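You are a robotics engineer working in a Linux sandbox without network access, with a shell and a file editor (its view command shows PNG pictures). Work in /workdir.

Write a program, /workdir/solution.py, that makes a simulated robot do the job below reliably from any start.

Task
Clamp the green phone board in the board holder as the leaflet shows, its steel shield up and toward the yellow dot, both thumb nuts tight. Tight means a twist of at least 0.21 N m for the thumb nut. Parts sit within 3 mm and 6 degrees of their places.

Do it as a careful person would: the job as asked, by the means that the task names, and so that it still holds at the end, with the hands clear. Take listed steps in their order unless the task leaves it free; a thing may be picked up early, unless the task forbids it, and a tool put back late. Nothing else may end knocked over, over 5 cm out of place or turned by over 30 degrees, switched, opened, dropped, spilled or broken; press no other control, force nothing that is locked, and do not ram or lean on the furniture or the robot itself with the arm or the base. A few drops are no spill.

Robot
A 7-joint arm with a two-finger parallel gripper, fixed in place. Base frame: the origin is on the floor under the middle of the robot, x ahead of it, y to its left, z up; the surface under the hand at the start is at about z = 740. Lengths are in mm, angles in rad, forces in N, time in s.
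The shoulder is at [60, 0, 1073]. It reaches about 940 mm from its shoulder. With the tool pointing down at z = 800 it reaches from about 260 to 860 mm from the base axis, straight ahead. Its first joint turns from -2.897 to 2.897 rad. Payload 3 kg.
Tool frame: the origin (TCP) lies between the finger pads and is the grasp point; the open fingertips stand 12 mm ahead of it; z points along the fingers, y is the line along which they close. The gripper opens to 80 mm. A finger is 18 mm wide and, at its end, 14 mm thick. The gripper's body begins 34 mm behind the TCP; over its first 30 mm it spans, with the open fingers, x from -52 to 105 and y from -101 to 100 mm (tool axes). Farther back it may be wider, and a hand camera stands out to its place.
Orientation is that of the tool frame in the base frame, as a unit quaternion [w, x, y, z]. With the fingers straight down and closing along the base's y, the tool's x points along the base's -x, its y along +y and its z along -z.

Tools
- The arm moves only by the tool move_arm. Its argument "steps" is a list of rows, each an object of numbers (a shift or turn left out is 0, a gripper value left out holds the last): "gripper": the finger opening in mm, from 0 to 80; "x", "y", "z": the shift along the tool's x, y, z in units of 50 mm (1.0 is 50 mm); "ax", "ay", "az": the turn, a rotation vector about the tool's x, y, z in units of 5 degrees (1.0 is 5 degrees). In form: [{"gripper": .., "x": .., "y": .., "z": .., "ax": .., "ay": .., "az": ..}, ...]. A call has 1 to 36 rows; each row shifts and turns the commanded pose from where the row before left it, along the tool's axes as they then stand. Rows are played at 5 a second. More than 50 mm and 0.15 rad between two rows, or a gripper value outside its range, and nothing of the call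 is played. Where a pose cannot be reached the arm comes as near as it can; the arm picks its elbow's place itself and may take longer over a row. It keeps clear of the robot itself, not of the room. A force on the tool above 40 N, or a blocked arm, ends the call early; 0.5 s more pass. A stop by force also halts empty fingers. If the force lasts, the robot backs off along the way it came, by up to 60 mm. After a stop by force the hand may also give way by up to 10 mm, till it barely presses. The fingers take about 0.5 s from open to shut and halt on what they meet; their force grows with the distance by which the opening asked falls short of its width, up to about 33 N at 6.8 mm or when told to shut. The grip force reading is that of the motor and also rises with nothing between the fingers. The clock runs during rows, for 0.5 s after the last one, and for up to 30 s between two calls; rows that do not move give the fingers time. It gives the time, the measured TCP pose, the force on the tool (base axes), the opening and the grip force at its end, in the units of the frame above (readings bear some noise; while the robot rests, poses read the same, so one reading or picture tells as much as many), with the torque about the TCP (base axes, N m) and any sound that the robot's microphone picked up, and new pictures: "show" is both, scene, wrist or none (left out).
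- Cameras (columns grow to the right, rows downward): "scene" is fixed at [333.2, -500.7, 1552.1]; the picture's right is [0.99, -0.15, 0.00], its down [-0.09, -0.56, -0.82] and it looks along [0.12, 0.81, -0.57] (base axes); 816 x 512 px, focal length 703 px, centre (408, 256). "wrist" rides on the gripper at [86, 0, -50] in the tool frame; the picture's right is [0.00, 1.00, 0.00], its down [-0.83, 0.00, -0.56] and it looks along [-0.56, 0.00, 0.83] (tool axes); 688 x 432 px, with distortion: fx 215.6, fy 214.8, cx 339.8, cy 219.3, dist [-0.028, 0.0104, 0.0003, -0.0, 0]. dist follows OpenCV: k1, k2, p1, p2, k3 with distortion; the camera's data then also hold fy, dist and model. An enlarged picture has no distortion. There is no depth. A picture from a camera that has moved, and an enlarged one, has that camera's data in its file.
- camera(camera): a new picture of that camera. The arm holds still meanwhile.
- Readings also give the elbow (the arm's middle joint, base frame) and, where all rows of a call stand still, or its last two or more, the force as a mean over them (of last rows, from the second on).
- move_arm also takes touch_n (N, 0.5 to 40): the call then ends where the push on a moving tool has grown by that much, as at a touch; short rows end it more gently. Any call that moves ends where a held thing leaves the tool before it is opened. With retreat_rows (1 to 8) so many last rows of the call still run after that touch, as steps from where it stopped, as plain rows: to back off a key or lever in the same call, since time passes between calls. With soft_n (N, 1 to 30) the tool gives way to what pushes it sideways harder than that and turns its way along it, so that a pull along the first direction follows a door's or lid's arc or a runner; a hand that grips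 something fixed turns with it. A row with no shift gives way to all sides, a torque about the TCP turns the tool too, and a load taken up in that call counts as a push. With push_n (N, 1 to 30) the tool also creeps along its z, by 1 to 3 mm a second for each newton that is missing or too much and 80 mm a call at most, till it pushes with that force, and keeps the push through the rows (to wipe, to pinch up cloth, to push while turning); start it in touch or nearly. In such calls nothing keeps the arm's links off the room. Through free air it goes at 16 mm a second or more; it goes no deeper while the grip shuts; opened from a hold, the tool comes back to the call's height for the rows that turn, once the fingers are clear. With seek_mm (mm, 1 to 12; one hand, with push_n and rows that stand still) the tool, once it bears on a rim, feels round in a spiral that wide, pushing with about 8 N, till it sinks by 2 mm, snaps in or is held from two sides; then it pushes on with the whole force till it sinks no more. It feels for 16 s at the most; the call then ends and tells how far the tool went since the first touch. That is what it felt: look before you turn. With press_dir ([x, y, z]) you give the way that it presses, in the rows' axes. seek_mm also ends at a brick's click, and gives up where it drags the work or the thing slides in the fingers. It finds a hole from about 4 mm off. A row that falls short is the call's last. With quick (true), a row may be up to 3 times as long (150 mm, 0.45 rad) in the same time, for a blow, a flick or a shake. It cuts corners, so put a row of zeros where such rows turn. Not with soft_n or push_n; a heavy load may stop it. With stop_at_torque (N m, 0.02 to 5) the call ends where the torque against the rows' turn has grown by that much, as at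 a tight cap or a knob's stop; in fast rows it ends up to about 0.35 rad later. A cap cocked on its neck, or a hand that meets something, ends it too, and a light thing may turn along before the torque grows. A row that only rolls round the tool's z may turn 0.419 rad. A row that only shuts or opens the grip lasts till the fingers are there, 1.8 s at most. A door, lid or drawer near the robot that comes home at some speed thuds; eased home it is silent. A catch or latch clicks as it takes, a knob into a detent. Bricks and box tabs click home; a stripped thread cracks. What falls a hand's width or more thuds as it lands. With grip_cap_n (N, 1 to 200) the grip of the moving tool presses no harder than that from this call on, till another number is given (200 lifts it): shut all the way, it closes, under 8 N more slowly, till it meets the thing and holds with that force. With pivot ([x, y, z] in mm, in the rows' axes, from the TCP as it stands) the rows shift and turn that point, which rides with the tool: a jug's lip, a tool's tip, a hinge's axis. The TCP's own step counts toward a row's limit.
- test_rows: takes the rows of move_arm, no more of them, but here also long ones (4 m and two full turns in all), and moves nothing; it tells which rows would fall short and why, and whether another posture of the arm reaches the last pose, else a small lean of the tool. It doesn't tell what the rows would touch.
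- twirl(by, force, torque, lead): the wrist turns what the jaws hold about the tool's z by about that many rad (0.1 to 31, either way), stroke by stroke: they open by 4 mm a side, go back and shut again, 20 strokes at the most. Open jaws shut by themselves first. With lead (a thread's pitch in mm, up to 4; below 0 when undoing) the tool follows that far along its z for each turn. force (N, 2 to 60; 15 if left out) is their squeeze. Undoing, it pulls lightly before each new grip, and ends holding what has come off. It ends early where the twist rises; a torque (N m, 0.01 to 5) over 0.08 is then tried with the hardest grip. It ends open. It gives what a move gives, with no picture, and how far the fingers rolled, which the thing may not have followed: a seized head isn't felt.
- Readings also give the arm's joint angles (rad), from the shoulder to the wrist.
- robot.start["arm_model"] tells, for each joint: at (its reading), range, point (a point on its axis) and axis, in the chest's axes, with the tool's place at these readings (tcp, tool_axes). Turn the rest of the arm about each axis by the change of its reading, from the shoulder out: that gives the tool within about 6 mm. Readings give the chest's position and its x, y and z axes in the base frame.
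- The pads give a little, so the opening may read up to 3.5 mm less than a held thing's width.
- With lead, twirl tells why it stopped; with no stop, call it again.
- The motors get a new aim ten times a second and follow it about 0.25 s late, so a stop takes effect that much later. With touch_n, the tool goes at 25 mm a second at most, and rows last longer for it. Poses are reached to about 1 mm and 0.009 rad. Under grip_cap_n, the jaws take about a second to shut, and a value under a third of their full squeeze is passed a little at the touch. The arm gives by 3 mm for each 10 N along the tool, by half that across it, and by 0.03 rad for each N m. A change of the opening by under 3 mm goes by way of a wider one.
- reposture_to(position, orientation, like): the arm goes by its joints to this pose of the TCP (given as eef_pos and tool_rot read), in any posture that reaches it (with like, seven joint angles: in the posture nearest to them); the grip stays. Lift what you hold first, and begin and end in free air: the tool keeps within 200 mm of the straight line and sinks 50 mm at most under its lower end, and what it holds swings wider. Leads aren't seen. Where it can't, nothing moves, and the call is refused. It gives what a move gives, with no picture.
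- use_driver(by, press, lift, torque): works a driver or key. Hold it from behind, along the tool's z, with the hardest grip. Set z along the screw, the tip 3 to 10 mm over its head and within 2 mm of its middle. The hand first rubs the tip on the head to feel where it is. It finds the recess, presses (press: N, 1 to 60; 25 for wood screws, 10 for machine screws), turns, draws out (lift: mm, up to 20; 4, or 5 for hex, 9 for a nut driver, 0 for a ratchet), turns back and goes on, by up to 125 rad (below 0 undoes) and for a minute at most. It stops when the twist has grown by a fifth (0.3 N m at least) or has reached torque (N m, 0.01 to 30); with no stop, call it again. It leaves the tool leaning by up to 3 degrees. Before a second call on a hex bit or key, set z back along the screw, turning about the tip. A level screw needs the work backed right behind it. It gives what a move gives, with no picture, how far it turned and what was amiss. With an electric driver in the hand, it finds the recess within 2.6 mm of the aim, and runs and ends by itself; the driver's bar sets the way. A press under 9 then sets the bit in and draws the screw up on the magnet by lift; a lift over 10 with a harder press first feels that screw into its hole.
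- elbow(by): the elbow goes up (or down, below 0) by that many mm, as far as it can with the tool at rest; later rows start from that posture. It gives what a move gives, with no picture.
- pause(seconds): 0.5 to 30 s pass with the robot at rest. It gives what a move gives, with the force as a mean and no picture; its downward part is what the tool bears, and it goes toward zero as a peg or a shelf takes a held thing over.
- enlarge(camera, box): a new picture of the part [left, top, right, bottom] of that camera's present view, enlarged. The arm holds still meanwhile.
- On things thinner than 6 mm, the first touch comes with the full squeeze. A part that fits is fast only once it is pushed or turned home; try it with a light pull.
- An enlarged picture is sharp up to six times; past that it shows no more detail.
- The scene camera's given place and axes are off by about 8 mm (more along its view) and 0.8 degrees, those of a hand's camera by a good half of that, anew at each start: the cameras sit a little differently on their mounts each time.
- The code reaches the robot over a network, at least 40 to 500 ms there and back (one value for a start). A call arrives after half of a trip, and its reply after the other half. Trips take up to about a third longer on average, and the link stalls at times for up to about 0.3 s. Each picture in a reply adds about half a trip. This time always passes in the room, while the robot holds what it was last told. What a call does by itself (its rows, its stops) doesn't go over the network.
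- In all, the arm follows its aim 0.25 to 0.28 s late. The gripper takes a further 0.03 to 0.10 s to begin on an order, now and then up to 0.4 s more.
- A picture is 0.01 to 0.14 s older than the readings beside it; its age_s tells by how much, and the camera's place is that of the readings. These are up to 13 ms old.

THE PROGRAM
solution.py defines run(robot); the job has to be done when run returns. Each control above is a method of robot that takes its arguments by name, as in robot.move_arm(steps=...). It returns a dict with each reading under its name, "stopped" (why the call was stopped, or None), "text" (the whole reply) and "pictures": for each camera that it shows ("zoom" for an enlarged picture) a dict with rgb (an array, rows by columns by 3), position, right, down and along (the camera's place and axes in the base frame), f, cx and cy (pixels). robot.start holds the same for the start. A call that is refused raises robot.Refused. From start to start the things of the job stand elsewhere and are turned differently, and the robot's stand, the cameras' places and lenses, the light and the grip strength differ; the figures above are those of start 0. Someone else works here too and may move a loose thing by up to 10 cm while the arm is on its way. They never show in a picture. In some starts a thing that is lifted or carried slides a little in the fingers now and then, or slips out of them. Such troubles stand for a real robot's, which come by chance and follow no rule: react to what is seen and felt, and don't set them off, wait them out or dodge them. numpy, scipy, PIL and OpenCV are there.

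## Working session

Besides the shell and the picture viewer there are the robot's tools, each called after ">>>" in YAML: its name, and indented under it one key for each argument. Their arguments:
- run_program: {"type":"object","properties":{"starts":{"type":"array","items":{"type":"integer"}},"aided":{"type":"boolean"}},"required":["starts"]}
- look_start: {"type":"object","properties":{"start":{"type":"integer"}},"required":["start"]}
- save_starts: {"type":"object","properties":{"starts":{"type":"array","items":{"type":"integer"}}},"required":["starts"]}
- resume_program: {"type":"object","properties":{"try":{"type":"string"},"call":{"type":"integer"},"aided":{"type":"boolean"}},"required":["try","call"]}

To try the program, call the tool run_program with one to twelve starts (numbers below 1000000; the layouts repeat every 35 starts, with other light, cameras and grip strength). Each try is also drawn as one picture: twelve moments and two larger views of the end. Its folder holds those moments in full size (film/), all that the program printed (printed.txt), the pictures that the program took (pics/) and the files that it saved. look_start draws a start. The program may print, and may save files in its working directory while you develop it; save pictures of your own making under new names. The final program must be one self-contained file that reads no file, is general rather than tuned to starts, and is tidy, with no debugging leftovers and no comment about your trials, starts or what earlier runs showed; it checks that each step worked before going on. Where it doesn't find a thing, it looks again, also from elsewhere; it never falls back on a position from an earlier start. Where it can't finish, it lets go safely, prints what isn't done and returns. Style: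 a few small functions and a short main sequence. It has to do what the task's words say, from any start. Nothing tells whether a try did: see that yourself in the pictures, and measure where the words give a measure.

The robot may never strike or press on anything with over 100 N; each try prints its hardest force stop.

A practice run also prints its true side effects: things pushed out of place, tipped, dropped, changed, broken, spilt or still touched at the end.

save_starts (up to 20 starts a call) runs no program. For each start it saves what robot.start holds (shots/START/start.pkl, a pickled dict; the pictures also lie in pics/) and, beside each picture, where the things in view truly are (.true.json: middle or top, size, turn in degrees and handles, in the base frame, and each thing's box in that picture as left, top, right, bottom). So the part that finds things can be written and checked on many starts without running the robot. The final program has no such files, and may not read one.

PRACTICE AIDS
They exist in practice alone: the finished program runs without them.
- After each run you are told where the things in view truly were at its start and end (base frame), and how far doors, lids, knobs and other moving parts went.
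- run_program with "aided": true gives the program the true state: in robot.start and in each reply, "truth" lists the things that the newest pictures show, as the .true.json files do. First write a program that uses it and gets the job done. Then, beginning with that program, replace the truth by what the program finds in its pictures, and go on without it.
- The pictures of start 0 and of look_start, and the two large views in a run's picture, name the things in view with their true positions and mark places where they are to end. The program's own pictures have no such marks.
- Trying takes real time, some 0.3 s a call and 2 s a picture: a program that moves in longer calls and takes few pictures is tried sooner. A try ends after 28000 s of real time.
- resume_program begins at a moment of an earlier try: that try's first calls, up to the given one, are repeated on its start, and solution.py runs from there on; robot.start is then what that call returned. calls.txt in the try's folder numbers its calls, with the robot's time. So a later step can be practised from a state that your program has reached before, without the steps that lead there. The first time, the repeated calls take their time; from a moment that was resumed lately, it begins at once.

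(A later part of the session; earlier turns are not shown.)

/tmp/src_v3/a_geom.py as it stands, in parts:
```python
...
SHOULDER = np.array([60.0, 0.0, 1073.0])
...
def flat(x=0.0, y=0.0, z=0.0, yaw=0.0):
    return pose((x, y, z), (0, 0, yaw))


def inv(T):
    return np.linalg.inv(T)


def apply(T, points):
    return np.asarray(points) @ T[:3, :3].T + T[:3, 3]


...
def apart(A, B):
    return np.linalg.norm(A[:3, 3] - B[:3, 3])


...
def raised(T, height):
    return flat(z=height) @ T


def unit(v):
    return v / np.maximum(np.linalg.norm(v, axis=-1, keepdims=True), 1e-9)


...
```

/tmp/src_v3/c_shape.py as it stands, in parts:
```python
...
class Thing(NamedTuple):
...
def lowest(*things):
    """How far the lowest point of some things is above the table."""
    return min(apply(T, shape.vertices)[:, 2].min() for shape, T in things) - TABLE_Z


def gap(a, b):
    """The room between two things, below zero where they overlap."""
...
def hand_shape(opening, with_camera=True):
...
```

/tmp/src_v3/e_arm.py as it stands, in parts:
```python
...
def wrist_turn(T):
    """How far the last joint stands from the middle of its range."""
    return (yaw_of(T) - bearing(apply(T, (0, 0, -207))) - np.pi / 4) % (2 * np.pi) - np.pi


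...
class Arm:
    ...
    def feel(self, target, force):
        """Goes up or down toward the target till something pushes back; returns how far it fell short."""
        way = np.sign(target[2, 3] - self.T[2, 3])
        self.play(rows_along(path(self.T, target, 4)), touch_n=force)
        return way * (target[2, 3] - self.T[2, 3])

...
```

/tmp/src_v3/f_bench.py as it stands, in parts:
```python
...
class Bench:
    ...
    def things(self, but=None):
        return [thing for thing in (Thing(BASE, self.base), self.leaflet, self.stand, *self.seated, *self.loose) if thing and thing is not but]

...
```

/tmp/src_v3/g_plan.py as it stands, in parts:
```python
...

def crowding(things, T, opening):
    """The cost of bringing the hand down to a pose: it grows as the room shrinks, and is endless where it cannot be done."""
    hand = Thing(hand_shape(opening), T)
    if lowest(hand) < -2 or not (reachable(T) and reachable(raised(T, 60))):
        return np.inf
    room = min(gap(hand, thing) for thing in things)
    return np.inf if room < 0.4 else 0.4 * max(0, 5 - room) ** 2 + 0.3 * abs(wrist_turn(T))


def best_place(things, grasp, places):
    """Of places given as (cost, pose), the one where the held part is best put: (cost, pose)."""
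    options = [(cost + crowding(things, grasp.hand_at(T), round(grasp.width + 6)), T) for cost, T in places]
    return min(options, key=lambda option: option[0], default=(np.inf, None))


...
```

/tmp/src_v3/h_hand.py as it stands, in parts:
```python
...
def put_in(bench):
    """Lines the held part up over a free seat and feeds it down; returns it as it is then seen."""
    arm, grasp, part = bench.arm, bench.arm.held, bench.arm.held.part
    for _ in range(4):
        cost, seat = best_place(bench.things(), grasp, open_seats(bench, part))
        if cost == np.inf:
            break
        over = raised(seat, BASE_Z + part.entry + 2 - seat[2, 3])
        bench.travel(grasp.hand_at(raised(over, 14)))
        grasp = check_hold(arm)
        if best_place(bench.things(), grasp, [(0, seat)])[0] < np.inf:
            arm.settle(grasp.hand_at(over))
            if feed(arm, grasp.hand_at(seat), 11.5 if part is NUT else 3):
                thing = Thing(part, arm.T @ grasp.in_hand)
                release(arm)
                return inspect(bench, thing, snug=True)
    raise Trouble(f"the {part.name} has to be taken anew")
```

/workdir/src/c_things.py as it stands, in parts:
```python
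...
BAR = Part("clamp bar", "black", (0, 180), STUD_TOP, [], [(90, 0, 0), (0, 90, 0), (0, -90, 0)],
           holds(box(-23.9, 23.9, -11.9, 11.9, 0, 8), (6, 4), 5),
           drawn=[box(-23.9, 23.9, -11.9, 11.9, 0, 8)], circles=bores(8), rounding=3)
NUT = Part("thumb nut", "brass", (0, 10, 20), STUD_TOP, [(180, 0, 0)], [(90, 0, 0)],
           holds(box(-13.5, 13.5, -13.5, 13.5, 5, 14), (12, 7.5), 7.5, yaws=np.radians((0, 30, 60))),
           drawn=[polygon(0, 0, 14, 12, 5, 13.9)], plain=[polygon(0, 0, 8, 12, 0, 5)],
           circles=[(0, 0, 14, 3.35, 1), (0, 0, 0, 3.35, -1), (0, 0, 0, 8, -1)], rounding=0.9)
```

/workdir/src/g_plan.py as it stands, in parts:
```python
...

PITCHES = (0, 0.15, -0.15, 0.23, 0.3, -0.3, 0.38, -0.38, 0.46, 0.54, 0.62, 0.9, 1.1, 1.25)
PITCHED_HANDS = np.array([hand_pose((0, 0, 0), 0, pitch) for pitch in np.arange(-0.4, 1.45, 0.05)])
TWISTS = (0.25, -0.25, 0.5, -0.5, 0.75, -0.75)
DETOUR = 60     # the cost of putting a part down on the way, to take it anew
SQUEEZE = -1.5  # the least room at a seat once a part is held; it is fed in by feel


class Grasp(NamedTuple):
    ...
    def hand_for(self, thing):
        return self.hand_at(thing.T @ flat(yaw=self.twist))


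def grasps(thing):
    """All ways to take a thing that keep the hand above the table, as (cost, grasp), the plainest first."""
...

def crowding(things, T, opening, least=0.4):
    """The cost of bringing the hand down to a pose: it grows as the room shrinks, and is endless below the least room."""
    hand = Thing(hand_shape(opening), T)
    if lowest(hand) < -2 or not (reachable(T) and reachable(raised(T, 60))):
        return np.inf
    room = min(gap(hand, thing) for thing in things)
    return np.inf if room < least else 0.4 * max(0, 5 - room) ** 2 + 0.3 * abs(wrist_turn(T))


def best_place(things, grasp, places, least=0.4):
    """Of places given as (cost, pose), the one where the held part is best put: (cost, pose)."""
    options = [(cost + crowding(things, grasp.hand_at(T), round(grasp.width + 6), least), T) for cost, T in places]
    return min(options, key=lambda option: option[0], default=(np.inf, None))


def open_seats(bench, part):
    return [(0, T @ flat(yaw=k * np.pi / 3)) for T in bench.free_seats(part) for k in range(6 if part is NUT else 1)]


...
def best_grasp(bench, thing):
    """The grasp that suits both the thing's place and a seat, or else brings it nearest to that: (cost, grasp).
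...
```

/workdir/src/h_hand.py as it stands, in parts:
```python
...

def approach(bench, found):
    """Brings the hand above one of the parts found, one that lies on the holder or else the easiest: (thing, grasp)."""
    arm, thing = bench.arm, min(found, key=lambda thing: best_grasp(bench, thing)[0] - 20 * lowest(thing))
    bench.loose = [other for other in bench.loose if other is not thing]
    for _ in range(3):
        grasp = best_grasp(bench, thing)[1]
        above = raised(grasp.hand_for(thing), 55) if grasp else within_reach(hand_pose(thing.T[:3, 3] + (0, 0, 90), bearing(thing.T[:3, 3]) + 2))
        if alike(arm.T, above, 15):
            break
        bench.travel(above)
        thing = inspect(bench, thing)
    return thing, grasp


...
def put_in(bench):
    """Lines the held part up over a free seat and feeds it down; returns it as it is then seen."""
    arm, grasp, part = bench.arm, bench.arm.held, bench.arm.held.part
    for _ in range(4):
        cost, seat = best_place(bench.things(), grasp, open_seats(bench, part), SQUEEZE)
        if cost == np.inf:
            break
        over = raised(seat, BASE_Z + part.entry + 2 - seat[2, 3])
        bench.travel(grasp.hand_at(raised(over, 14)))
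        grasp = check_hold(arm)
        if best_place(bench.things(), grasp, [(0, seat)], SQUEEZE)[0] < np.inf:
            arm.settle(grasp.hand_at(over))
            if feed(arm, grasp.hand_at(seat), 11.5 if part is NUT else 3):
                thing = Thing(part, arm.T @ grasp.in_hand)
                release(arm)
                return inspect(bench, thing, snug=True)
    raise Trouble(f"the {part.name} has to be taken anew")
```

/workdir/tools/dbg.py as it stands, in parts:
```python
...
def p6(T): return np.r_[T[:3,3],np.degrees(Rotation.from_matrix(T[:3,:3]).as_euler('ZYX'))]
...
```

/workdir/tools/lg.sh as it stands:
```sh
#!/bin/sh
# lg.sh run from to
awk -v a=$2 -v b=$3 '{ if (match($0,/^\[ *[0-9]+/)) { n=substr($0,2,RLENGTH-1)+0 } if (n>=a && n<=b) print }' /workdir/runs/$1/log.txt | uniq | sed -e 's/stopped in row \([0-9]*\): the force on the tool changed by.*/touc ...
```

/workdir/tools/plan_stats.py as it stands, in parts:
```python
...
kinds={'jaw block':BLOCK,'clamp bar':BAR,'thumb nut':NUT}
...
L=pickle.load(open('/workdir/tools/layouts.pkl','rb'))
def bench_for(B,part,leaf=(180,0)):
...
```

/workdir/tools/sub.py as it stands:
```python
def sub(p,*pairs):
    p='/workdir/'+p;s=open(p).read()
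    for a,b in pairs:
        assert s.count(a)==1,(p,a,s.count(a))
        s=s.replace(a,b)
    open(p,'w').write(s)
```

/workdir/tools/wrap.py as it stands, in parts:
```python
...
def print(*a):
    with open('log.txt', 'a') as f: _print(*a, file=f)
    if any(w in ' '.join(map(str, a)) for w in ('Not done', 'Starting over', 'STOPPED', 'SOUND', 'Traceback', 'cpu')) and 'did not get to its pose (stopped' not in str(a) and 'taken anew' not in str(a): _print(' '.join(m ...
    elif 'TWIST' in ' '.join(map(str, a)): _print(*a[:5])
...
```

```bash
cd /workdir; tools/lg.sh 020_start45 130 235 190 | grep -v "settle"; grep -h TWIST runs/020_start50/log.txt runs/020_start52/log.txt runs/019_start42/log.txt | cut -c1-900
```

```text
[130 178.1] feel 5 off [0.01 0.48 2.7 ] F [-0.4, -0.2, 0.3] [-0.03, 0.03, -0.01] touch 7
[131 178.8] feel 8 off [0.17 0.61 2.8 ] F [-2.4, -2.0, 5.7] [0.08, -0.03, 0.01] None
[134 181.8] inspect [ -70.34 0.96 13.91 -179.3 -0.09 -0.4 ] moved [-0.26 -0.9 -1.09 0.52 -0.02 -0.61] q=0.81/0.76
[134 181.8] SEATED clamp bar True [ -70.34 0.96 13.91 -179.3 -0.09 -0.4 ] q=0.81/0.76
[141 191.2] survey clamp bar [('p bar', -125, 54, -12, 75), ('b nut', 20, 89, -12, 100), ('b nut', 179, -103, -12, 91)] stand [ -0.26 -149.67 -12 179.91]
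[141 191.2] grasp clamp bar 41.3 (([ -0 , -0 , 18.48, -0 , -21.77, 180 ]), 41)
[144 204.4] inspect [-125.4 54.66 -12 74.96 -0 0 ] moved [ 0.51 0.09 -0 -0.06 -0 0 ] q=0.75/0.97
[144 204.4] grasp clamp bar inf None
[146 208.5] inspect [-125.58 54.68 -12 75.06 0 0 ] moved [-0.03 0.17 0 0.1 0 0 ] q=0.93/0.98
[146 208.5] grasp clamp bar inf None
Starting over: the hand cannot get at the clamp bar
[153 217.4] survey clamp bar [('p bar', -125, 54, -12, 75), ('b nut', 21, 89, -12, 100), ('b nut', 179, -103, -12, 91)] stand [ -0.26 -149.67 -12 179.91]
[153 217.4] grasp clamp bar 41.3 (([ -0 , -0 , 18.48, -0 , -21.77, 180 ]), 41)
[156 230.7] inspect [-125.58 54.76 -12 74.96 -0 -0 ] moved [ 0.52 0.44 -0 -0.05 -0 0 ] q=0.72/0.98
[156 230.7] grasp clamp bar inf None
[158 234.8] inspect [-125.8 54.64 -12 75.06 0 0 ] moved [-0.17 0.18 -0 0.1 0 0 ] q=0.93/0.99
[158 234.8] grasp clamp bar inf None
Starting over: the hand cannot get at the clamp bar
[175 262.0] survey clamp bar [('p bar', -125, 54, -12, 75), ('b nut', 21, 90, -12, 101), ('b nut', 179, -103, -12, 90)] stand [ -0.26 -149.67 -12 179.91]
[175 262.0] grasp clamp bar 41.2 (([ 0 , 0 , 18.48, 0 , -21.77, 180 ]), 41)
[178 276.3] inspect [-125.17 54.71 -12 74.87 -0 0 ] moved [ 0.25 0.08 0 -0.16 -0 -0 ] q=0.71/0.97
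[178 276.3] grasp clamp bar inf None
[180 280.5] inspect [-125.63 54.6 -12 75.05 0 0 ] moved [-0.23 0.42 -0 0.19 0 0 ] q=0.94/0.99
[180 280.5] grasp clamp bar inf None
Starting over: the hand cannot get at the clamp bar
[197 307.4] survey clamp bar [('p bar', -126, 55, -12, 75), ('b nut', 20, 90, -12, 101), ('b nut', 179, -103, -12, 93)] stand [ -0.26 -149.67 -12 179.91]
[197 307.4] grasp clamp bar inf None
[200 321.0] inspect [-125.41 54.61 -12 75.06 0 0 ] moved [ 0.1 -0.16 -0 -0.04 0 0 ] q=0.93/0.99
[200 321.0] grasp clamp bar inf None
Starting over: the hand cannot get at the clamp bar
[208 334.0] survey clamp bar [('p bar', -125, 55, -12, 75), ('b nut', 21, 90, -12, 101), ('b nut', 179, -103, -12, 90)] stand [ -0.26 -149.67 -12 179.91]
[208 334.0] grasp clamp bar 41.2 (([ -0 , -0 , 18.48, -0 , -21.77, 180 ]), 41)
[211 348.2] inspect [-125.19 54.71 -12 74.99 0 0 ] moved [-0.02 0.09 -0 -0.06 0 0 ] q=0.75/0.98
[211 348.2] grasp clamp bar inf None
[213 352.3] inspect [-125.43 54.33 -12 75.03 0 0 ] moved [-0.43 0.13 0 0.04 0 0 ] q=0.93/0.99
[213 352.3] grasp clamp bar 41.2 (([ -0 , -0 , 18.48, 0 , -21.77, 180 ]), 41)
[215 356.3] inspect [-125.14 54.8 -12 75.02 -0 0 ] moved [ 0.53 -0.17 -0 -0.01 -0 -0 ] q=0.74/0.98
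[221 364.0] feel 4 off [0.12 0.51 0.79] F [0.3, 0.1, 1.4] [0.0, -0.01, -0.02] None
[224 368.3] feel 14 off [ 0.2 -0.3 -0.2] F [-0.6, 0.1, 0.1] [0.01, 0.03, 0.03] None
[225 368.3] hold [ -4.05 -0.09 17.19 -2.48 -21.8 -178.75] change [ 4.19 0.36 0.89 2.05 -0.05 -1.3 ] q=0.95/0.93 w 23.3
[227 373.0] hold [ -3.87 -0.18 17.33 -2.62 -21.64 -178.34] change [-0.13 -0.03 -0.14 -0.01 -0.14 -0.39] q=0.77/0.95 w 23.3
[231 378.9] feel 5 off [-0.02 0.81 1.17] F [0.2, 0.3, 0.3] [-0.03, 0.01, 0.03] touch 7
[234 381.4] inspect [71.46 -0.27 15.85 0.88 3.02 -1.08] moved [ 2.35 -0.29 2.51 0.89 2.71 -1.23] q=0.92/0.87
[234 381.4] SEATED clamp bar True [71.46 -0.27 15.85 0.88 3.02 -1.08] q=0.92/0.87
[248  623.4] TWIST 0.32 ff 25.0  |25.8 -0.09 |25.5 0.24 0.07 |25.5 0.3 0.13 0.02 |25.5 0.33 0.14 0.14 -0.03 |25.5 0.41 0.22 0.38 0.27
[347  926.7] TWIST 0.233 ff 24.7  |27.5 0.11 |27.2 0.05 |26.6 0.02 |26.0 -0.03 |25.6 0.01 |25.6 0.44 0.08 0.09 0.26 |25.7 0.3 0.29 0.15 0.09 |26.7 0.39 0.11 0.26 0.15 |26.8 0.27 0.17 0.02 |27.1 0.16 |27.2 0.14 |27.2 0.11 |26.7 0.14 |26.2 -0.06 |25.8 -0.04 |25.8 0.35 0.26 0.12 0.16 |26.4 0.33 0.24 0.17 0.19 |26.9 0.33 0.19 0.18 0.16 |27.3 0.24 0.16 -0.05 |27.2 0.12 |27.2 0.12 |27.0 0.0
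[265  576.7] TWIST 0.25 ff 23.3  |26.0 0.26 0.17 0.15 0.18 |26.6 0.24 0.14 0.16 0.11 |27.0 0.19 0.09 |27.1 0.19 0.1 |27.6 0.11 |27.5 0.05 |26.8 -0.09 |26.6 0.01 |25.8 -0.1 |25.7 0.33 0.19 0.12 0.1 |26.1 0.38 0.28 0.12 0.22 |26.4 0.28 0.22 0.2 0.25 |27.4 0.19 0.16 |27.2 0.13 |27.3 0.13 |27.3 0.02 |26.8 -0.02 |26.5 -0.11 |25.5 0.12 |26.1 0.29 0.28 0.25 0.18 |26.5 0.23 0.16 0.18 0.18 |27.1 0.15
[360  866.7] TWIST 0.24 ff 22.7  |27.2 0.15 |27.4 0.15 |27.4 0.11 |27.2 0.03 |26.8 -0.03 |26.2 -0.04 |25.4 0.2 0.12 |25.5 0.34 0.17 0.04 0.23 |25.4 0.36 0.26 0.22 0.12 |26.2 0.3 0.1 0.06 |27.0 0.18 0.13 |27.1 0.23 0.07 |27.3 0.07 |27.2 -0.03 |27.1 0.05 |26.5 0.0 |25.9 -0.06 |25.6 0.33 0.17 0.07 0.15 |26.2 0.26 0.23 0.16 0.21 |26.7 0.22 0.09 |27.4 0.16 |27.3 0.18 0.06
[281  572.3] TWIST 0.245 ff 22.2  |27.0 0.16 |27.2 0.13 |27.2 0.04 |27.2 0.04 |26.9 0.0 |26.1 -0.06 |25.6 0.18 0.18 0.17 |25.4 0.35 0.23 0.31 0.09 |25.5 0.32 0.16 0.06 0.25 |26.3 0.39 0.19 0.11 0.09 |26.8 0.28 0.17 0.25 0.01 |27.3 0.15 |27.4 0.17 |27.4 0.04 |27.1 0.09 |26.6 0.01 |26.4 -0.1 |25.5 0.21 0.05 |25.8 0.32 0.25 0.09 0.23 |26.6 0.24 0.06 |27.0 0.2 0.09 |27.5 0.21 0.15 -0.02
[383  855.5] TWIST 0.225 ff 21.8  |27.3 0.1 |27.2 0.06 |26.9 -0.01 |26.4 -0.03 |25.6 -0.14 |25.6 0.3 0.18 0.09 0.22 |25.6 0.4 0.34 0.11 0.05 |25.9 0.34 0.17 0.13 0.08 |26.8 0.28 0.27 0.22 0.13 |27.3 0.18 0.18 0.01 |27.4 0.23 0.13 0.04 |27.5 0.14 |27.1 0.08 |27.0 -0.08 |26.1 -0.1 |25.6 0.1 |25.9 0.3 0.14 0.22 0.15 |26.5 0.23 0.16 0.19 0.08 |27.0 0.13 |27.0 0.13 |27.5 0.06 |27.4 0.02
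```

View /workdir/runs/020_start45/film.png

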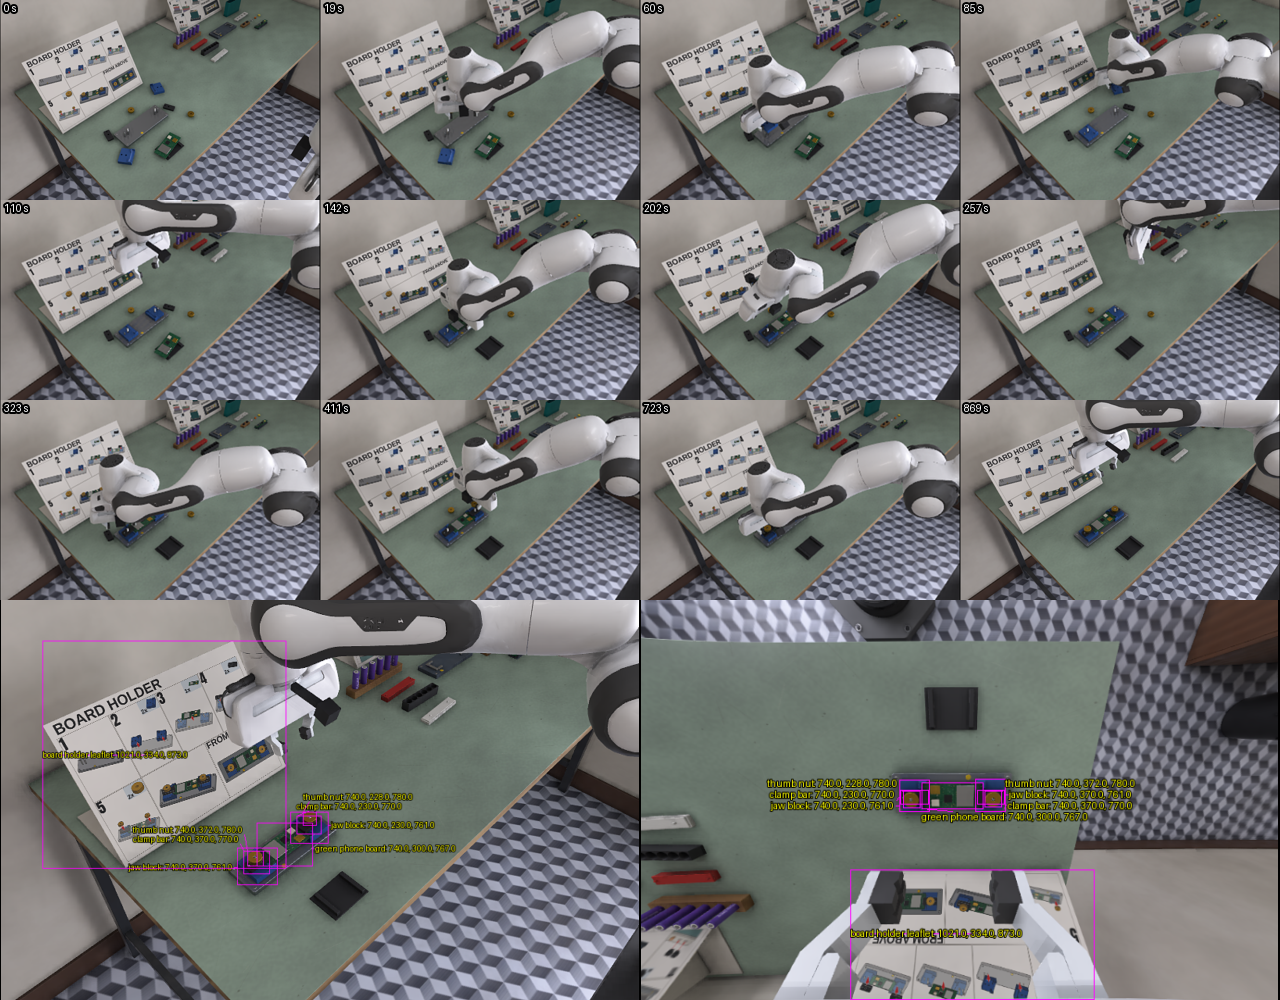

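```bash
cd /workdir; export OMP_NUM_THREADS=1 OPENBLAS_NUM_THREADS=1; grep base runs/020_start45/log.txt | cut -c1-200; cat > /tmp/q.py <<'EOF'
sys_argv=None
import sys; sys.argv=['x','0']
src=open('/workdir/tools/plan_stats.py').read().split("if __name__")[0]
exec(src)
B=flat(740,300,752,-np.pi/2)
b=bench_for(B,BAR,(190,0))
th=Thing(BAR,B@flat(-125.5,54.7,-12,np.radians(75)));b.loose=[th]
others=b.things(but=th)
rows=[]
for cost,g in grasps(th):
    T=g.hand_for(th);x,y,z=apply(inv(T),SHOULDER)
    T2=raised(T,60);x2,y2,z2=apply(inv(T2),SHOULDER)
    r=np.hypot(z+207,np.hypot(x,y)-88);out=T[:2,2]@unit(T[:2,3]-SHOULDER[:2])
    if r<730 and abs(wrist_turn(T))<2.85 and abs(out)<.9:
        gs=[min(gap(Thing(hand_shape(o),T),t) for o in (g.opening,round(g.width))) for t in others]
        k=np.argmin(gs)
        rows.append((min(gs),round(cost),round(r),round(wrist_turn(T),2),round(out,2),g.width.round(),g.twist,g.opening,k,round(gap(Thing(hand_shape(g.opening),T),th),1),p6(inv(g.in_hand)).round()))
for r in sorted(rows,key=lambda r:-r[0])[:40]:print(*r)
print(len(rows))
EOF
python /tmp/q.py
```

```text
[ 17   29.9] base [739.44 299.85 752.   -89.88  -0.     0.  ] mount [ 4.26 -2.06  3.21  0.1   0.02 -0.31] leaflet [  0.   187.   -12.     0.     0.   -24.06]
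6.170730313521645 47 729 2.32 0.23 24.0 0.75 62 0 5.0 [  0.  -0.  18.   0. -13. 180.]
6.170730313521645 50 729 2.32 0.23 24.0 0.75 55 0 2.4 [  0.  -0.  18.   0. -13. 180.]
5.859654052373827 37 716 1.77 0.32 24.0 0.25 41 0 4.0 [  0.  -0.  18.  -0. -22. 180.]
5.859654052373827 41 716 1.77 0.32 24.0 0.25 34 0 2.1 [  0.  -0.  18.  -0. -22. 180.]
5.684248378260435 34 725 1.78 0.25 24.0 0.25 41 0 4.2 [  0.  -0.  18.  -0. -17. 180.]
5.684248378260435 38 725 1.78 0.25 24.0 0.25 34 0 1.6 [  0.  -0.  18.  -0. -17. 180.]
5.684248378260328 34 725 -1.36 0.25 24.0 0.25 41 0 4.2 [ -0.  -0.  18. 180.  17. 180.]
5.684248378260328 38 725 -1.36 0.25 24.0 0.25 34 0 1.6 [ -0.  -0.  18. 180.  17. 180.]
4.939477260795215 28 726 -1.36 0.25 24.0 0.25 41 0 4.7 [ -0.  -0.  16. 180.  17. 180.]
4.939477260795215 32 726 -1.36 0.25 24.0 0.25 34 0 1.6 [ -0.  -0.  16. 180.  17. 180.]
4.939477260795105 28 726 1.78 0.25 24.0 0.25 41 0 4.7 [ -0.   0.  16.  -0. -17. 180.]
4.939477260795105 32 726 1.78 0.25 24.0 0.25 34 0 1.6 [ -0.   0.  16.  -0. -17. 180.]
4.905924955179451 31 716 1.77 0.32 24.0 0.25 41 0 3.9 [  0.  -0.  16.  -0. -22. 180.]
4.905924955179451 34 716 1.77 0.32 24.0 0.25 34 0 1.2 [  0.  -0.  16.  -0. -22. 180.]
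4.447136458346407 41 729 2.32 0.23 24.0 0.75 62 0 5.0 [  0.  -0.  16.   0. -13. 180.]
4.447136458346407 45 729 2.32 0.23 24.0 0.75 55 0 2.4 [  0.  -0.  16.   0. -13. 180.]
3.1282314389843364 43 720 2.05 0.28 24.0 0.5 49 0 2.6 [  0.  -0.  18.  -0. -17. 180.]
3.1282314389843364 46 720 2.05 0.28 24.0 0.5 42 0 1.3 [  0.  -0.  18.  -0. -17. 180.]
2.9459071951897613 40 708 1.76 0.38 24.0 0.25 41 0 4.6 [ -0.   0.  19.  -0. -26. 180.]
2.9459071951897613 44 708 1.76 0.38 24.0 0.25 34 0 2.2 [ -0.   0.  19.  -0. -26. 180.]
2.847708327649599 37 721 2.05 0.28 24.0 0.5 49 0 2.8 [ -0.   0.  16.  -0. -17. 180.]
2.847708327649599 40 721 2.05 0.28 24.0 0.5 42 0 0.7 [ -0.   0.  16.  -0. -17. 180.]
2.8477083276495847 39 710 2.04 0.36 24.0 0.5 49 0 2.6 [  0.  -0.  16.  -0. -22. 180.]
2.8477083276495847 43 710 2.04 0.36 24.0 0.5 42 0 0.7 [  0.  -0.  16.  -0. -22. 180.]
2.8477083276495847 46 710 2.04 0.36 24.0 0.5 49 0 3.4 [  0.  -0.  18.  -0. -22. 180.]
2.8477083276495847 49 710 2.04 0.36 24.0 0.5 42 0 1.7 [  0.  -0.  18.  -0. -22. 180.]
2.7504979334940316 48 701 2.04 0.43 24.0 0.5 49 0 4.0 [ -0.   0.  19.  -0. -26. 180.]
2.7504979334940316 52 701 2.04 0.43 24.0 0.5 42 0 2.4 [ -0.   0.  19.  -0. -26. 180.]
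2.5780162012694916 49 718 2.32 0.3 24.0 0.75 62 0 4.8 [  0.  -0.  18.  -0. -17. 180.]
2.5780162012694916 53 718 2.32 0.3 24.0 0.75 55 0 1.9 [  0.  -0.  18.  -0. -17. 180.]
2.5397881965266764 37 716 -1.37 0.32 24.0 0.25 41 0 4.0 [  0.  -0.  18. 180.  22. 180.]
2.5397881965266764 41 716 -1.37 0.32 24.0 0.25 34 0 2.1 [  0.  -0.  18. 180.  22. 180.]
2.0580109812588177 33 708 1.76 0.38 24.0 0.25 41 0 3.9 [  0.  -0.  17.  -0. -26. 180.]
2.0580109812588177 37 708 1.76 0.38 24.0 0.25 34 0 1.9 [  0.  -0.  17.  -0. -26. 180.]
1.7794464356093194 32 725 1.49 0.37 24.0 0 36 4 6.1 [ 19.  -0.  19.  -0. -31. 180.]
1.7794464356093194 36 725 1.49 0.37 24.0 0 29 4 2.6 [ 19.  -0.  19.  -0. -31. 180.]
1.4400811630266048 41 702 2.04 0.43 24.0 0.5 49 4 2.6 [  0.  -0.  17.  -0. -26. 180.]
1.4400811630266048 45 702 2.04 0.43 24.0 0.5 42 4 1.3 [  0.  -0.  17.  -0. -26. 180.]
1.3401185852579545 31 716 -1.37 0.32 24.0 0.25 41 0 3.9 [  0.  -0.  16. 180.  22. 180.]
1.3401185852579545 34 716 -1.37 0.32 24.0 0.25 34 0 1.2 [  0.  -0.  16. 180.  22. 180.]
300
```

```bash
cd /workdir; export OMP_NUM_THREADS=1 OPENBLAS_NUM_THREADS=1; grep SEATED runs/020_start45/log.txt | cut -c1-150; sed -i 's/^others=b.things(but=th)/b.seated.append(Thing(BAR,b.seats[BAR][1]));b.loose.append(Thing(NUT,B@flat(20,89,-12)));b.leaflet=Thing(LEAFLET,B@flat(0,187,-12)@pose(turn=(-.42,0,0)));others=b.things(but=th);print(best_grasp(b,th)[0])/; s/if r<730/if r<716/; s/round(r),/round(r),reachable(T2),/' /tmp/q.py; python /tmp/q.py | head -30
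```

```text
[ 48   66.6] SEATED jaw block True [ -70.65    0.43   -0.11 -179.96   -0.06    0.14] q=0.93/0.88
[ 79  105.7] SEATED jaw block True [69.89  1.12 -0.08 -0.28 -0.08 -0.06] q=0.90/0.85
[108  143.1] SEATED phone board True [-0.3  -0.19 11.99 -0.1  -0.01  0.23] q=0.82/0.77
[134  181.8] SEATED clamp bar True [ -70.34    0.96   13.91 -179.3    -0.09   -0.4 ] q=0.81/0.76
[234  381.4] SEATED clamp bar True [71.46 -0.27 15.85  0.88  3.02 -1.08] q=0.92/0.87
[306  624.1] SEATED thumb nut True [ 71.88  -0.33  27.92 115.71   0.24   0.19] q=0.84/0.79
[371  862.0] SEATED thumb nut True [-71.84   0.06  27.97  -4.64   0.04  -0.06] q=0.83/0.78
48.94545306687518
3.229489086553727 37 716 True 1.77 0.32 24.0 0.25 41 6 4.0 [  0.  -0.  18.  -0. -22. 180.]
3.229489086553727 41 716 True 1.77 0.32 24.0 0.25 34 6 2.1 [  0.  -0.  18.  -0. -22. 180.]
2.5397881965266764 37 716 True -1.37 0.32 24.0 0.25 41 0 4.0 [  0.  -0.  18. 180.  22. 180.]
2.5397881965266764 41 716 True -1.37 0.32 24.0 0.25 34 0 2.1 [  0.  -0.  18. 180.  22. 180.]
0.8263505175625365 40 708 True 1.76 0.38 24.0 0.25 41 6 4.6 [ -0.   0.  19.  -0. -26. 180.]
0.8263505175625365 44 708 True 1.76 0.38 24.0 0.25 34 6 2.2 [ -0.   0.  19.  -0. -26. 180.]
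0.5474377397545922 46 710 True 2.04 0.36 24.0 0.5 49 6 3.4 [  0.  -0.  18.  -0. -22. 180.]
0.5474377397545922 49 710 True 2.04 0.36 24.0 0.5 42 6 1.7 [  0.  -0.  18.  -0. -22. 180.]
-0.01682524374088601 33 708 True 1.76 0.38 24.0 0.25 41 6 3.9 [  0.  -0.  17.  -0. -26. 180.]
-0.01682524374088601 37 708 True 1.76 0.38 24.0 0.25 34 6 1.9 [  0.  -0.  17.  -0. -26. 180.]
-0.9658070753005035 52 708 True 2.32 0.37 24.0 0.75 62 0 4.3 [  0.  -0.  18.  -0. -22. 180.]
-0.9658070753005035 55 708 True 2.32 0.37 24.0 0.75 55 0 2.2 [  0.  -0.  18.  -0. -22. 180.]
-1.3567863094470383 39 710 True 2.04 0.36 24.0 0.5 49 6 2.6 [  0.  -0.  16.  -0. -22. 180.]
-1.3567863094470383 43 710 True 2.04 0.36 24.0 0.5 42 6 0.7 [  0.  -0.  16.  -0. -22. 180.]
-1.605579082893584 48 701 True 2.04 0.43 24.0 0.5 49 6 4.0 [ -0.   0.  19.  -0. -26. 180.]
-1.605579082893584 52 701 True 2.04 0.43 24.0 0.5 42 6 2.4 [ -0.   0.  19.  -0. -26. 180.]
-1.6952377174507944 43 701 True 1.75 0.44 24.0 0.25 41 6 4.7 [  0.  -0.  19.  -0. -31. 180.]
-1.6952377174507944 46 701 True 1.75 0.44 24.0 0.25 34 6 2.4 [  0.  -0.  19.  -0. -31. 180.]
-2.0436309022479975 41 702 True 2.04 0.43 24.0 0.5 49 6 2.6 [  0.  -0.  17.  -0. -26. 180.]
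-2.0436309022479975 45 702 True 2.04 0.43 24.0 0.5 42 6 1.3 [  0.  -0.  17.  -0. -26. 180.]
-2.2045736694935023 51 694 True 2.03 0.49 24.0 0.5 49 6 4.2 [  0.  -0.  19.  -0. -31. 180.]
-2.2045736694935023 55 694 True 2.03 0.49 24.0 0.5 42 6 2.3 [  0.  -0.  19.  -0. -31. 180.]
-2.6881398113462964 45 708 True 2.32 0.37 24.0 0.75 62 0 4.3 [  0.  -0.  16.  -0. -22. 180.]
-2.6881398113462964 49 708 True 2.32 0.37 24.0 0.75 55 0 2.2 [  0.  -0.  16.  -0. -22. 180.]
-2.7235097007570275 35 701 True 1.75 0.44 24.0 0.25 41 6 4.3 [  0.  -0.  17.  -0. -31. 180.]
-2.7235097007570275 39 701 True 1.75 0.44 24.0 0.25 34 6 1.8 [  0.  -0.  17.  -0. -31. 180.]
-2.8538570020679614 44 695 True 2.03 0.49 24.0 0.5 49 4 3.3 [  0.  -0.  17.  -0. -31. 180.]
-2.8538570020679614 47 695 True 2.03 0.49 24.0 0.5 42 4 1.7 [  0.  -0.  17.  -0. -31. 180.]
-3.416324367065391 54 688 True 2.02 0.56 24.0 0.5 49 4 4.2 [ -0.  -0.  19.   0. -36. 180.]
```

```bash
cd /workdir; export OMP_NUM_THREADS=1 OPENBLAS_NUM_THREADS=1; cat > /tmp/q2.py <<'EOF'
import sys; sys.argv=['x','0']
src=open('/workdir/tools/plan_stats.py').read().split("if __name__")[0]
exec(src)
rows=[]
for k,(B,things) in enumerate(L):
    for name,c,yaw in things:
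        part=kinds[name];b=bench_for(B,part,(180,0))
        th=Thing(part,flat(c[0],c[1],740,np.radians(yaw)));b.loose=[th]
        cost=best_grasp(b,th)[0]
        if part is not NUT:
            near=min(b.seats[part],key=lambda T:apart(T,th.T));b.seated.append(Thing(part,near))
        else:
            near=min(b.seats[part],key=lambda T:apart(T,th.T));b.seated.append(Thing(part,near))
        cost2=best_grasp(b,th)[0]
        rows.append((round(np.hypot(c[0]-60,c[1])),round(np.hypot(c[0],c[1])),k,name,round(cost,1),round(cost2,1),p6(inv(B)@th.T)[[0,1,3]].round(),round(np.hypot(*(B[:2,3]-SHOULDER[:2])))))
for r in sorted(rows,key=lambda r:-r[0])[:14]:print(*r)
print()
for r in sorted(rows,key=lambda r:-r[5])[:8]:print(*r)
print(len(rows), sorted({(r[-1]) for r in rows}))
EOF
python /tmp/q2.py
```

```text
859 893 9 clamp bar 58.3 58.8 [-102.   95.  -31.] 749
854 896 16 clamp bar 58.6 59.1 [  -4.   90. -158.] 764
849 880 13 jaw block 16.3 16.3 [-214.   49.  -17.] 767
848 901 10 clamp bar 41.6 41.6 [-127.   60.   75.] 737
837 876 2 jaw block 11.9 11.9 [-99.  75. 102.] 758
833 876 17 thumb nut 6.9 6.9 [ 91. 123. 113.] 716
823 856 5 jaw block 13.6 13.6 [-69. 115. 177.] 697
820 867 0 clamp bar 11.5 11.5 [ 200. -206.  -51.] 631
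818 875 10 thumb nut 5.7 5.7 [ 18.  95. -95.] 737
798 827 19 thumb nut 3.3 3.4 [-216.   48.   21.] 711
795 855 10 jaw block 8.2 8.5 [192. 114. -25.] 737
794 838 6 jaw block 10.7 11.1 [-118.   93.  120.] 712
788 843 6 jaw block 4.6 4.6 [ 171.   30. -100.] 712
782 811 12 jaw block 4.4 5.1 [-19. 100. 108.] 681

715 763 1 thumb nut inf inf [107.  17.  88.] 693
854 896 16 clamp bar 58.6 59.1 [  -4.   90. -158.] 764
859 893 9 clamp bar 58.3 58.8 [-102.   95.  -31.] 749
848 901 10 clamp bar 41.6 41.6 [-127.   60.   75.] 737
681 720 8 clamp bar 31.8 31.8 [-112.   40.  -54.] 637
592 641 8 thumb nut 24.5 27.3 [ 35. -48. -11.] 637
849 880 13 jaw block 16.3 16.3 [-214.   49.  -17.] 767
576 615 11 clamp bar 14.6 14.8 [ -67.  -62. -138.] 634
120 [631, 634, 637, 648, 653, 681, 693, 694, 696, 697, 711, 712, 716, 720, 737, 749, 758, 764, 767]
```

```bash
cd /workdir; export OMP_NUM_THREADS=1 OPENBLAS_NUM_THREADS=1; cat > tools/plan_far.py <<'EOF'
import sys
N=int(sys.argv[1]);mods=sys.argv[2:]
exec(open('/workdir/tools/plan_stats.py').read().split("if __name__")[0])
for m in mods: exec(m)
def one(k):
    rng=np.random.default_rng(k);part=BAR
    while True:
        B=L[rng.integers(20)][0]
        b=bench_for(B,part,(rng.uniform(172,192),rng.uniform(-.1,.15)))
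        T=B@flat(rng.uniform(-230,230),rng.uniform(0,126),-12,rng.uniform(0,6.28))
        if min(gap(Thing(part,T),t) for t in b.things())>6 and 800<np.hypot(*(T[:2,3]-SHOULDER[:2]))<870:break
    th=Thing(part,T);b.loose=[th];t0=time.time();c,g=best_grasp(b,th);dt=time.time()-t0
    b.seated.append(Thing(part,min(b.seats[part],key=lambda S:apart(S,T))));c2=best_grasp(b,th)[0]
    return c,c2,np.hypot(*(T[:2,3]-SHOULDER[:2])),p6(inv(B)@T)[[0,1,3]],dt,g and (p6(inv(g.in_hand)).round(),g.twist)
if __name__=='__main__':
    with Pool(2) as P:R=P.map(one,range(N))
    print('inf',sum(x[0]==np.inf for x in R),'inf2',sum(x[1]==np.inf for x in R),'of',N,'mean',np.mean([x[0] for x in R if x[0]<np.inf]),'tmax',max(x[4] for x in R))
    for x in sorted(R,key=lambda x:x[2]):
        if x[1]==np.inf:print(round(x[0],1),round(x[2]),x[3].round())
EOF
time python tools/plan_far.py 240
```

```text
inf 2 inf2 2 of 240 mean 19.42408327033591 tmax 1.8492660522460938
inf 856 [-38.  88.  45.]
inf 860 [212.  97. -33.]
real	1m51.204s
user	3m37.118s
sys	0m0.085s
```

```bash
cd /workdir; export OMP_NUM_THREADS=1 OPENBLAS_NUM_THREADS=1; time python tools/plan_far.py 240 "PITCHES=(0,0.15,-0.15,0.23,0.3,-0.3,0.34,0.38,-0.38,0.42,0.46,0.5,0.54,0.58,0.62,0.7,0.9,1.1,1.25)" "TWISTS=(0.15,-0.15,0.3,-0.3,0.5,-0.5,0.75,-0.75)"
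```

```text
inf 1 inf2 1 of 240 mean 18.958113023032485 tmax 1.9440112113952637
inf 860 [212.  97. -33.]
real	2m20.553s
user	4m35.015s
sys	0m0.137s
```

```bash
cd /workdir; cat > /tmp/ed.py <<'EOF'
exec(open('/workdir/tools/sub.py').read())
sub('src/g_plan.py',
('''def crowding(things, T, opening, least=0.4):
    """The cost of bringing the hand down to a pose: it grows as the room shrinks, and is endless below the least room."""
''','''def crowding(things, T, opening):
    """The cost of bringing the hand down to a pose: it grows as the room shrinks, and is endless where it cannot be done.
    A pose where the hand may graze something is a last resort; the last of the way down is made by feel."""
'''),
('''    return np.inf if room < least else 0.4 * max(0, 5 - room) ** 2 + 0.3 * abs(wrist_turn(T))''',
 '''    return np.inf if room < -1.5 else 0.4 * max(0, 5 - room) ** 2 + 150 * (room < 0.4) + 0.3 * abs(wrist_turn(T))'''),
('''def best_place(things, grasp, places, least=0.4):
''','''def best_place(things, grasp, places):
'''),
('''round(grasp.width + 6), least), T) for''','''round(grasp.width + 6)), T) for'''),
('''SQUEEZE = -1.5  # the least room at a seat once a part is held; it is fed in by feel
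''',''),
('PITCHES = (0, 0.15, -0.15, 0.23, 0.3, -0.3, 0.38, -0.38, 0.46, 0.54, 0.62, 0.9, 1.1, 1.25)',
 'PITCHES = (0, 0.15, -0.15, 0.23, 0.3, -0.3, 0.34, 0.38, -0.38, 0.42, 0.46, 0.5, 0.54, 0.58, 0.62, 0.7, 0.9, 1.1, 1.25)'),
('TWISTS = (0.25, -0.25, 0.5, -0.5, 0.75, -0.75)','TWISTS = (0.15, -0.15, 0.3, -0.3, 0.5, -0.5, 0.75, -0.75)'))
sub('src/h_hand.py',
('''open_seats(bench, part), SQUEEZE)''','''open_seats(bench, part))'''),
('''[(0, seat)], SQUEEZE)[0] < np.inf''','''[(0, seat)])[0] < np.inf'''),
('''def approach(bench, found):
    """Brings the hand above one of the parts found, one that lies on the holder or else the easiest: (thing, grasp)."""
    arm, thing = bench.arm, min(found, key=lambda thing: best_grasp(bench, thing)[0] - 20 * lowest(thing))
''','''def rank(bench, thing):
    """Low for the part to take first: one that lies on the holder, one far out while there is still room, or the easiest."""
    return best_grasp(bench, thing)[0] - 20 * lowest(thing) - max(0, np.linalg.norm(thing.T[:2, 3] - SHOULDER[:2]) - 780)


def approach(bench, found):
    """Brings the hand above one of the parts found: (thing, grasp)."""
    arm, thing = bench.arm, min(found, key=lambda thing: rank(bench, thing))
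'''))
EOF
python /tmp/ed.py; export OMP_NUM_THREADS=1 OPENBLAS_NUM_THREADS=1; time python tools/plan_far.py 120;  python /tmp/q2.py | tail -10; tools/build.sh dev
```

```text
inf 0 inf2 0 of 120 mean 18.444839809507325 tmax 1.412055253982544

715 763 1 thumb nut inf inf [107.  17.  88.] 693
854 896 16 clamp bar 58.6 59.1 [  -4.   90. -158.] 764
859 893 9 clamp bar 39.8 52.9 [-102.   95.  -31.] 749
848 901 10 clamp bar 33.2 37.3 [-127.   60.   75.] 737
681 720 8 clamp bar 29.1 29.1 [-112.   40.  -54.] 637
592 641 8 thumb nut 24.5 27.3 [ 35. -48. -11.] 637
849 880 13 jaw block 15.6 15.6 [-214.   49.  -17.] 767
576 615 11 clamp bar 14.6 14.8 [ -67.  -62. -138.] 634
120 [631, 634, 637, 648, 653, 681, 693, 694, 696, 697, 711, 712, 716, 720, 737, 749, 758, 764, 767]
1146 solution.py
real	1m7.775s
user	2m13.623s
sys	0m0.106s
```

```bash
cd /workdir; tools/lg.sh 020_start48 160 200 170 | grep -v "settle\| grasp"; echo; tools/lg.sh 020_start71 110 200 170 | grep -B8 -A8 "come along"| grep -v "settle"
```

```text
[160 274.3] feel 11 off [-0.06 0.22 1.06] F [-0.2, 2.7, 1.9] [0.04, 0.02, 0.01] None
[163 277.4] inspect [71.22 -0.71 14.3 -0.18 -0.51 0.2 ] moved [ 1.42 0.1 1.04 0.14 -0.48 -0.29] q=0.87/0.82
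[163 277.4] SEATED clamp bar True [71.22 -0.71 14.3 -0.18 -0.51 0.2 ] q=0.87/0.82
[170 285.9] survey clamp bar [('p bar', 48, -229, -12, 170), ('b nut', -177, -171, -12, 66), ('b nut', 151, 18, -12, 39)] stand [ -0.26 -149.85 -12 180 ]
[172 295.3] inspect [ 47.03 -229.07 -12 169.93 0 0 ] moved [1.37 0.32 0 0.1 0 0 ] q=0.92/0.98
[176 302.5] feel 4 off [-0.62 2.16 1.07] F [-0.4, -0.2, -0.4] [0.0, 0.01, 0.04] None
[179 307.7] feel 14 off [0.7 0.4 1.2] F [-0.8, 0.4, 0.1] [0.0, 0.02, 0.0] None
Starting over: the clamp bar has shifted in the fingers
[180 307.7] LET GO q=0.86/0.23 [ 52.14 -228.63 -0.96 170.85 -3.59 -1.21] 0.0 34.2 [ 42.03 -227.22 28.05 -9.98 -0.03 179.97]
[181 307.7] STOPPED move_arm stopped in row 1: the held thing left the tool; the commanded pose is now the measured one
Starting over: the arm did not get to its pose (stopped in row 1: the held thing left the tool; the commanded pose is now the measured one)
[181 309.6] LET GO q=0.86/0.23 [ 52.14 -228.63 -0.96 170.85 -3.59 -1.21] 0.0 33.8 [ 42.52 -226.87 30.25 -10.01 0 -179.74]
[188 316.6] survey clamp bar [('p bar', 47, -230, -12, 171), ('b nut', -178, -172, -12, 37), ('b nut', 151, 17, -12, 63)] stand [ -0.26 -149.85 -12 180 ]
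[190 327.2] inspect [ 46.09 -229.37 -12 171.57 0 0 ] moved [ 1.06 -0.77 0 0.09 0 0 ] q=0.94/0.99
[196 337.4] feel 4 off [ 0.42 -0.67 -0.26] F [-0.3, 0.2, 0.1] [-0.03, 0.03, 0.0] None
[199 342.5] feel 14 off [-1.1 0.4 0.4] F [0.3, -0.4, -0.7] [0.01, -0.01, 0.0] None
[200 342.5] hold [ 6.09 0.32 13.16 0.32 0.28 179.93] change [ 0.13 0.36 0.18 0.04 -0.02 0.07] q=0.87/0.98 w 23.6

[136 200.4] inspect [-70.59 -0.45 13.43 179.77 -0.11 0.13] moved [-0.51 0.17 -0.39 0.2 -0.24 0.38] q=0.95/0.90
[136 200.4] SEATED clamp bar True [-70.59 -0.45 13.43 179.77 -0.11 0.13] q=0.95/0.90
[143 208.1] survey clamp bar [('p bar', -156, 32, -12, 59), ('b nut', 128, 12, -12, 73), ('b nut', -55, -72, -12, 71)] stand [ -0.21 -149.67 -12 -179.97]
[143 208.1] grasp clamp bar 10.5 (([ -0 , -0 , 15.74, 0 , -13.18, 180 ]), 36)
[145 217.9] inspect [-156.55 32.82 -12 59.34 -0 -0 ] moved [ 0.09 0.72 -0 -0.13 -0 -0 ] q=0.86/0.99
[145 217.9] grasp clamp bar 10.5 (([ -0 , 0 , 15.74, 0 , -13.18, 180 ]), 36)
[151 226.9] feel 4 off [-1.21 -1.27 1.14] F [0.6, -0.5, 0.5] [0.0, 0.01, -0.03] None
Starting over: the clamp bar did not come along
[153 229.4] LET GO q=0.86/0.99 [-156.55 32.82 -12 59.34 -0 -0 ] 0.1 29.8 [-155.94 33.33 2.48 59.63 -12.86 -179.92]
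[160 238.1] survey clamp bar [('p bar', -199, 78, -12, 63), ('b nut', 128, 13, -12, 43), ('b nut', -54, -72, -12, 71)] stand [ -0.21 -149.67 -12 -179.97]
[160 238.1] grasp clamp bar 35.8 (([ 0 , -0 , 16.48, 180 , 21.77, 180 ]), 41)
[162 246.6] inspect [-198.95 79.19 -12 63.32 -0 0 ] moved [ 0.8 0.57 0 -0.06 -0 -0 ] q=0.91/0.95
[162 246.6] grasp clamp bar 36.8 (([ 0 , 0 , 16.48, -180 , 21.77, -180 ]), 41)
[168 255.9] feel 4 off [-0.67 0.66 -1.31] F [-0.6, 0.0, 0.0] [0.03, -0.02, -0.01] None
[171 260.5] feel 14 off [0.8 1.6 0.1] F [1.4, -0.1, 0.8] [0.02, -0.05, 0.01] None
```

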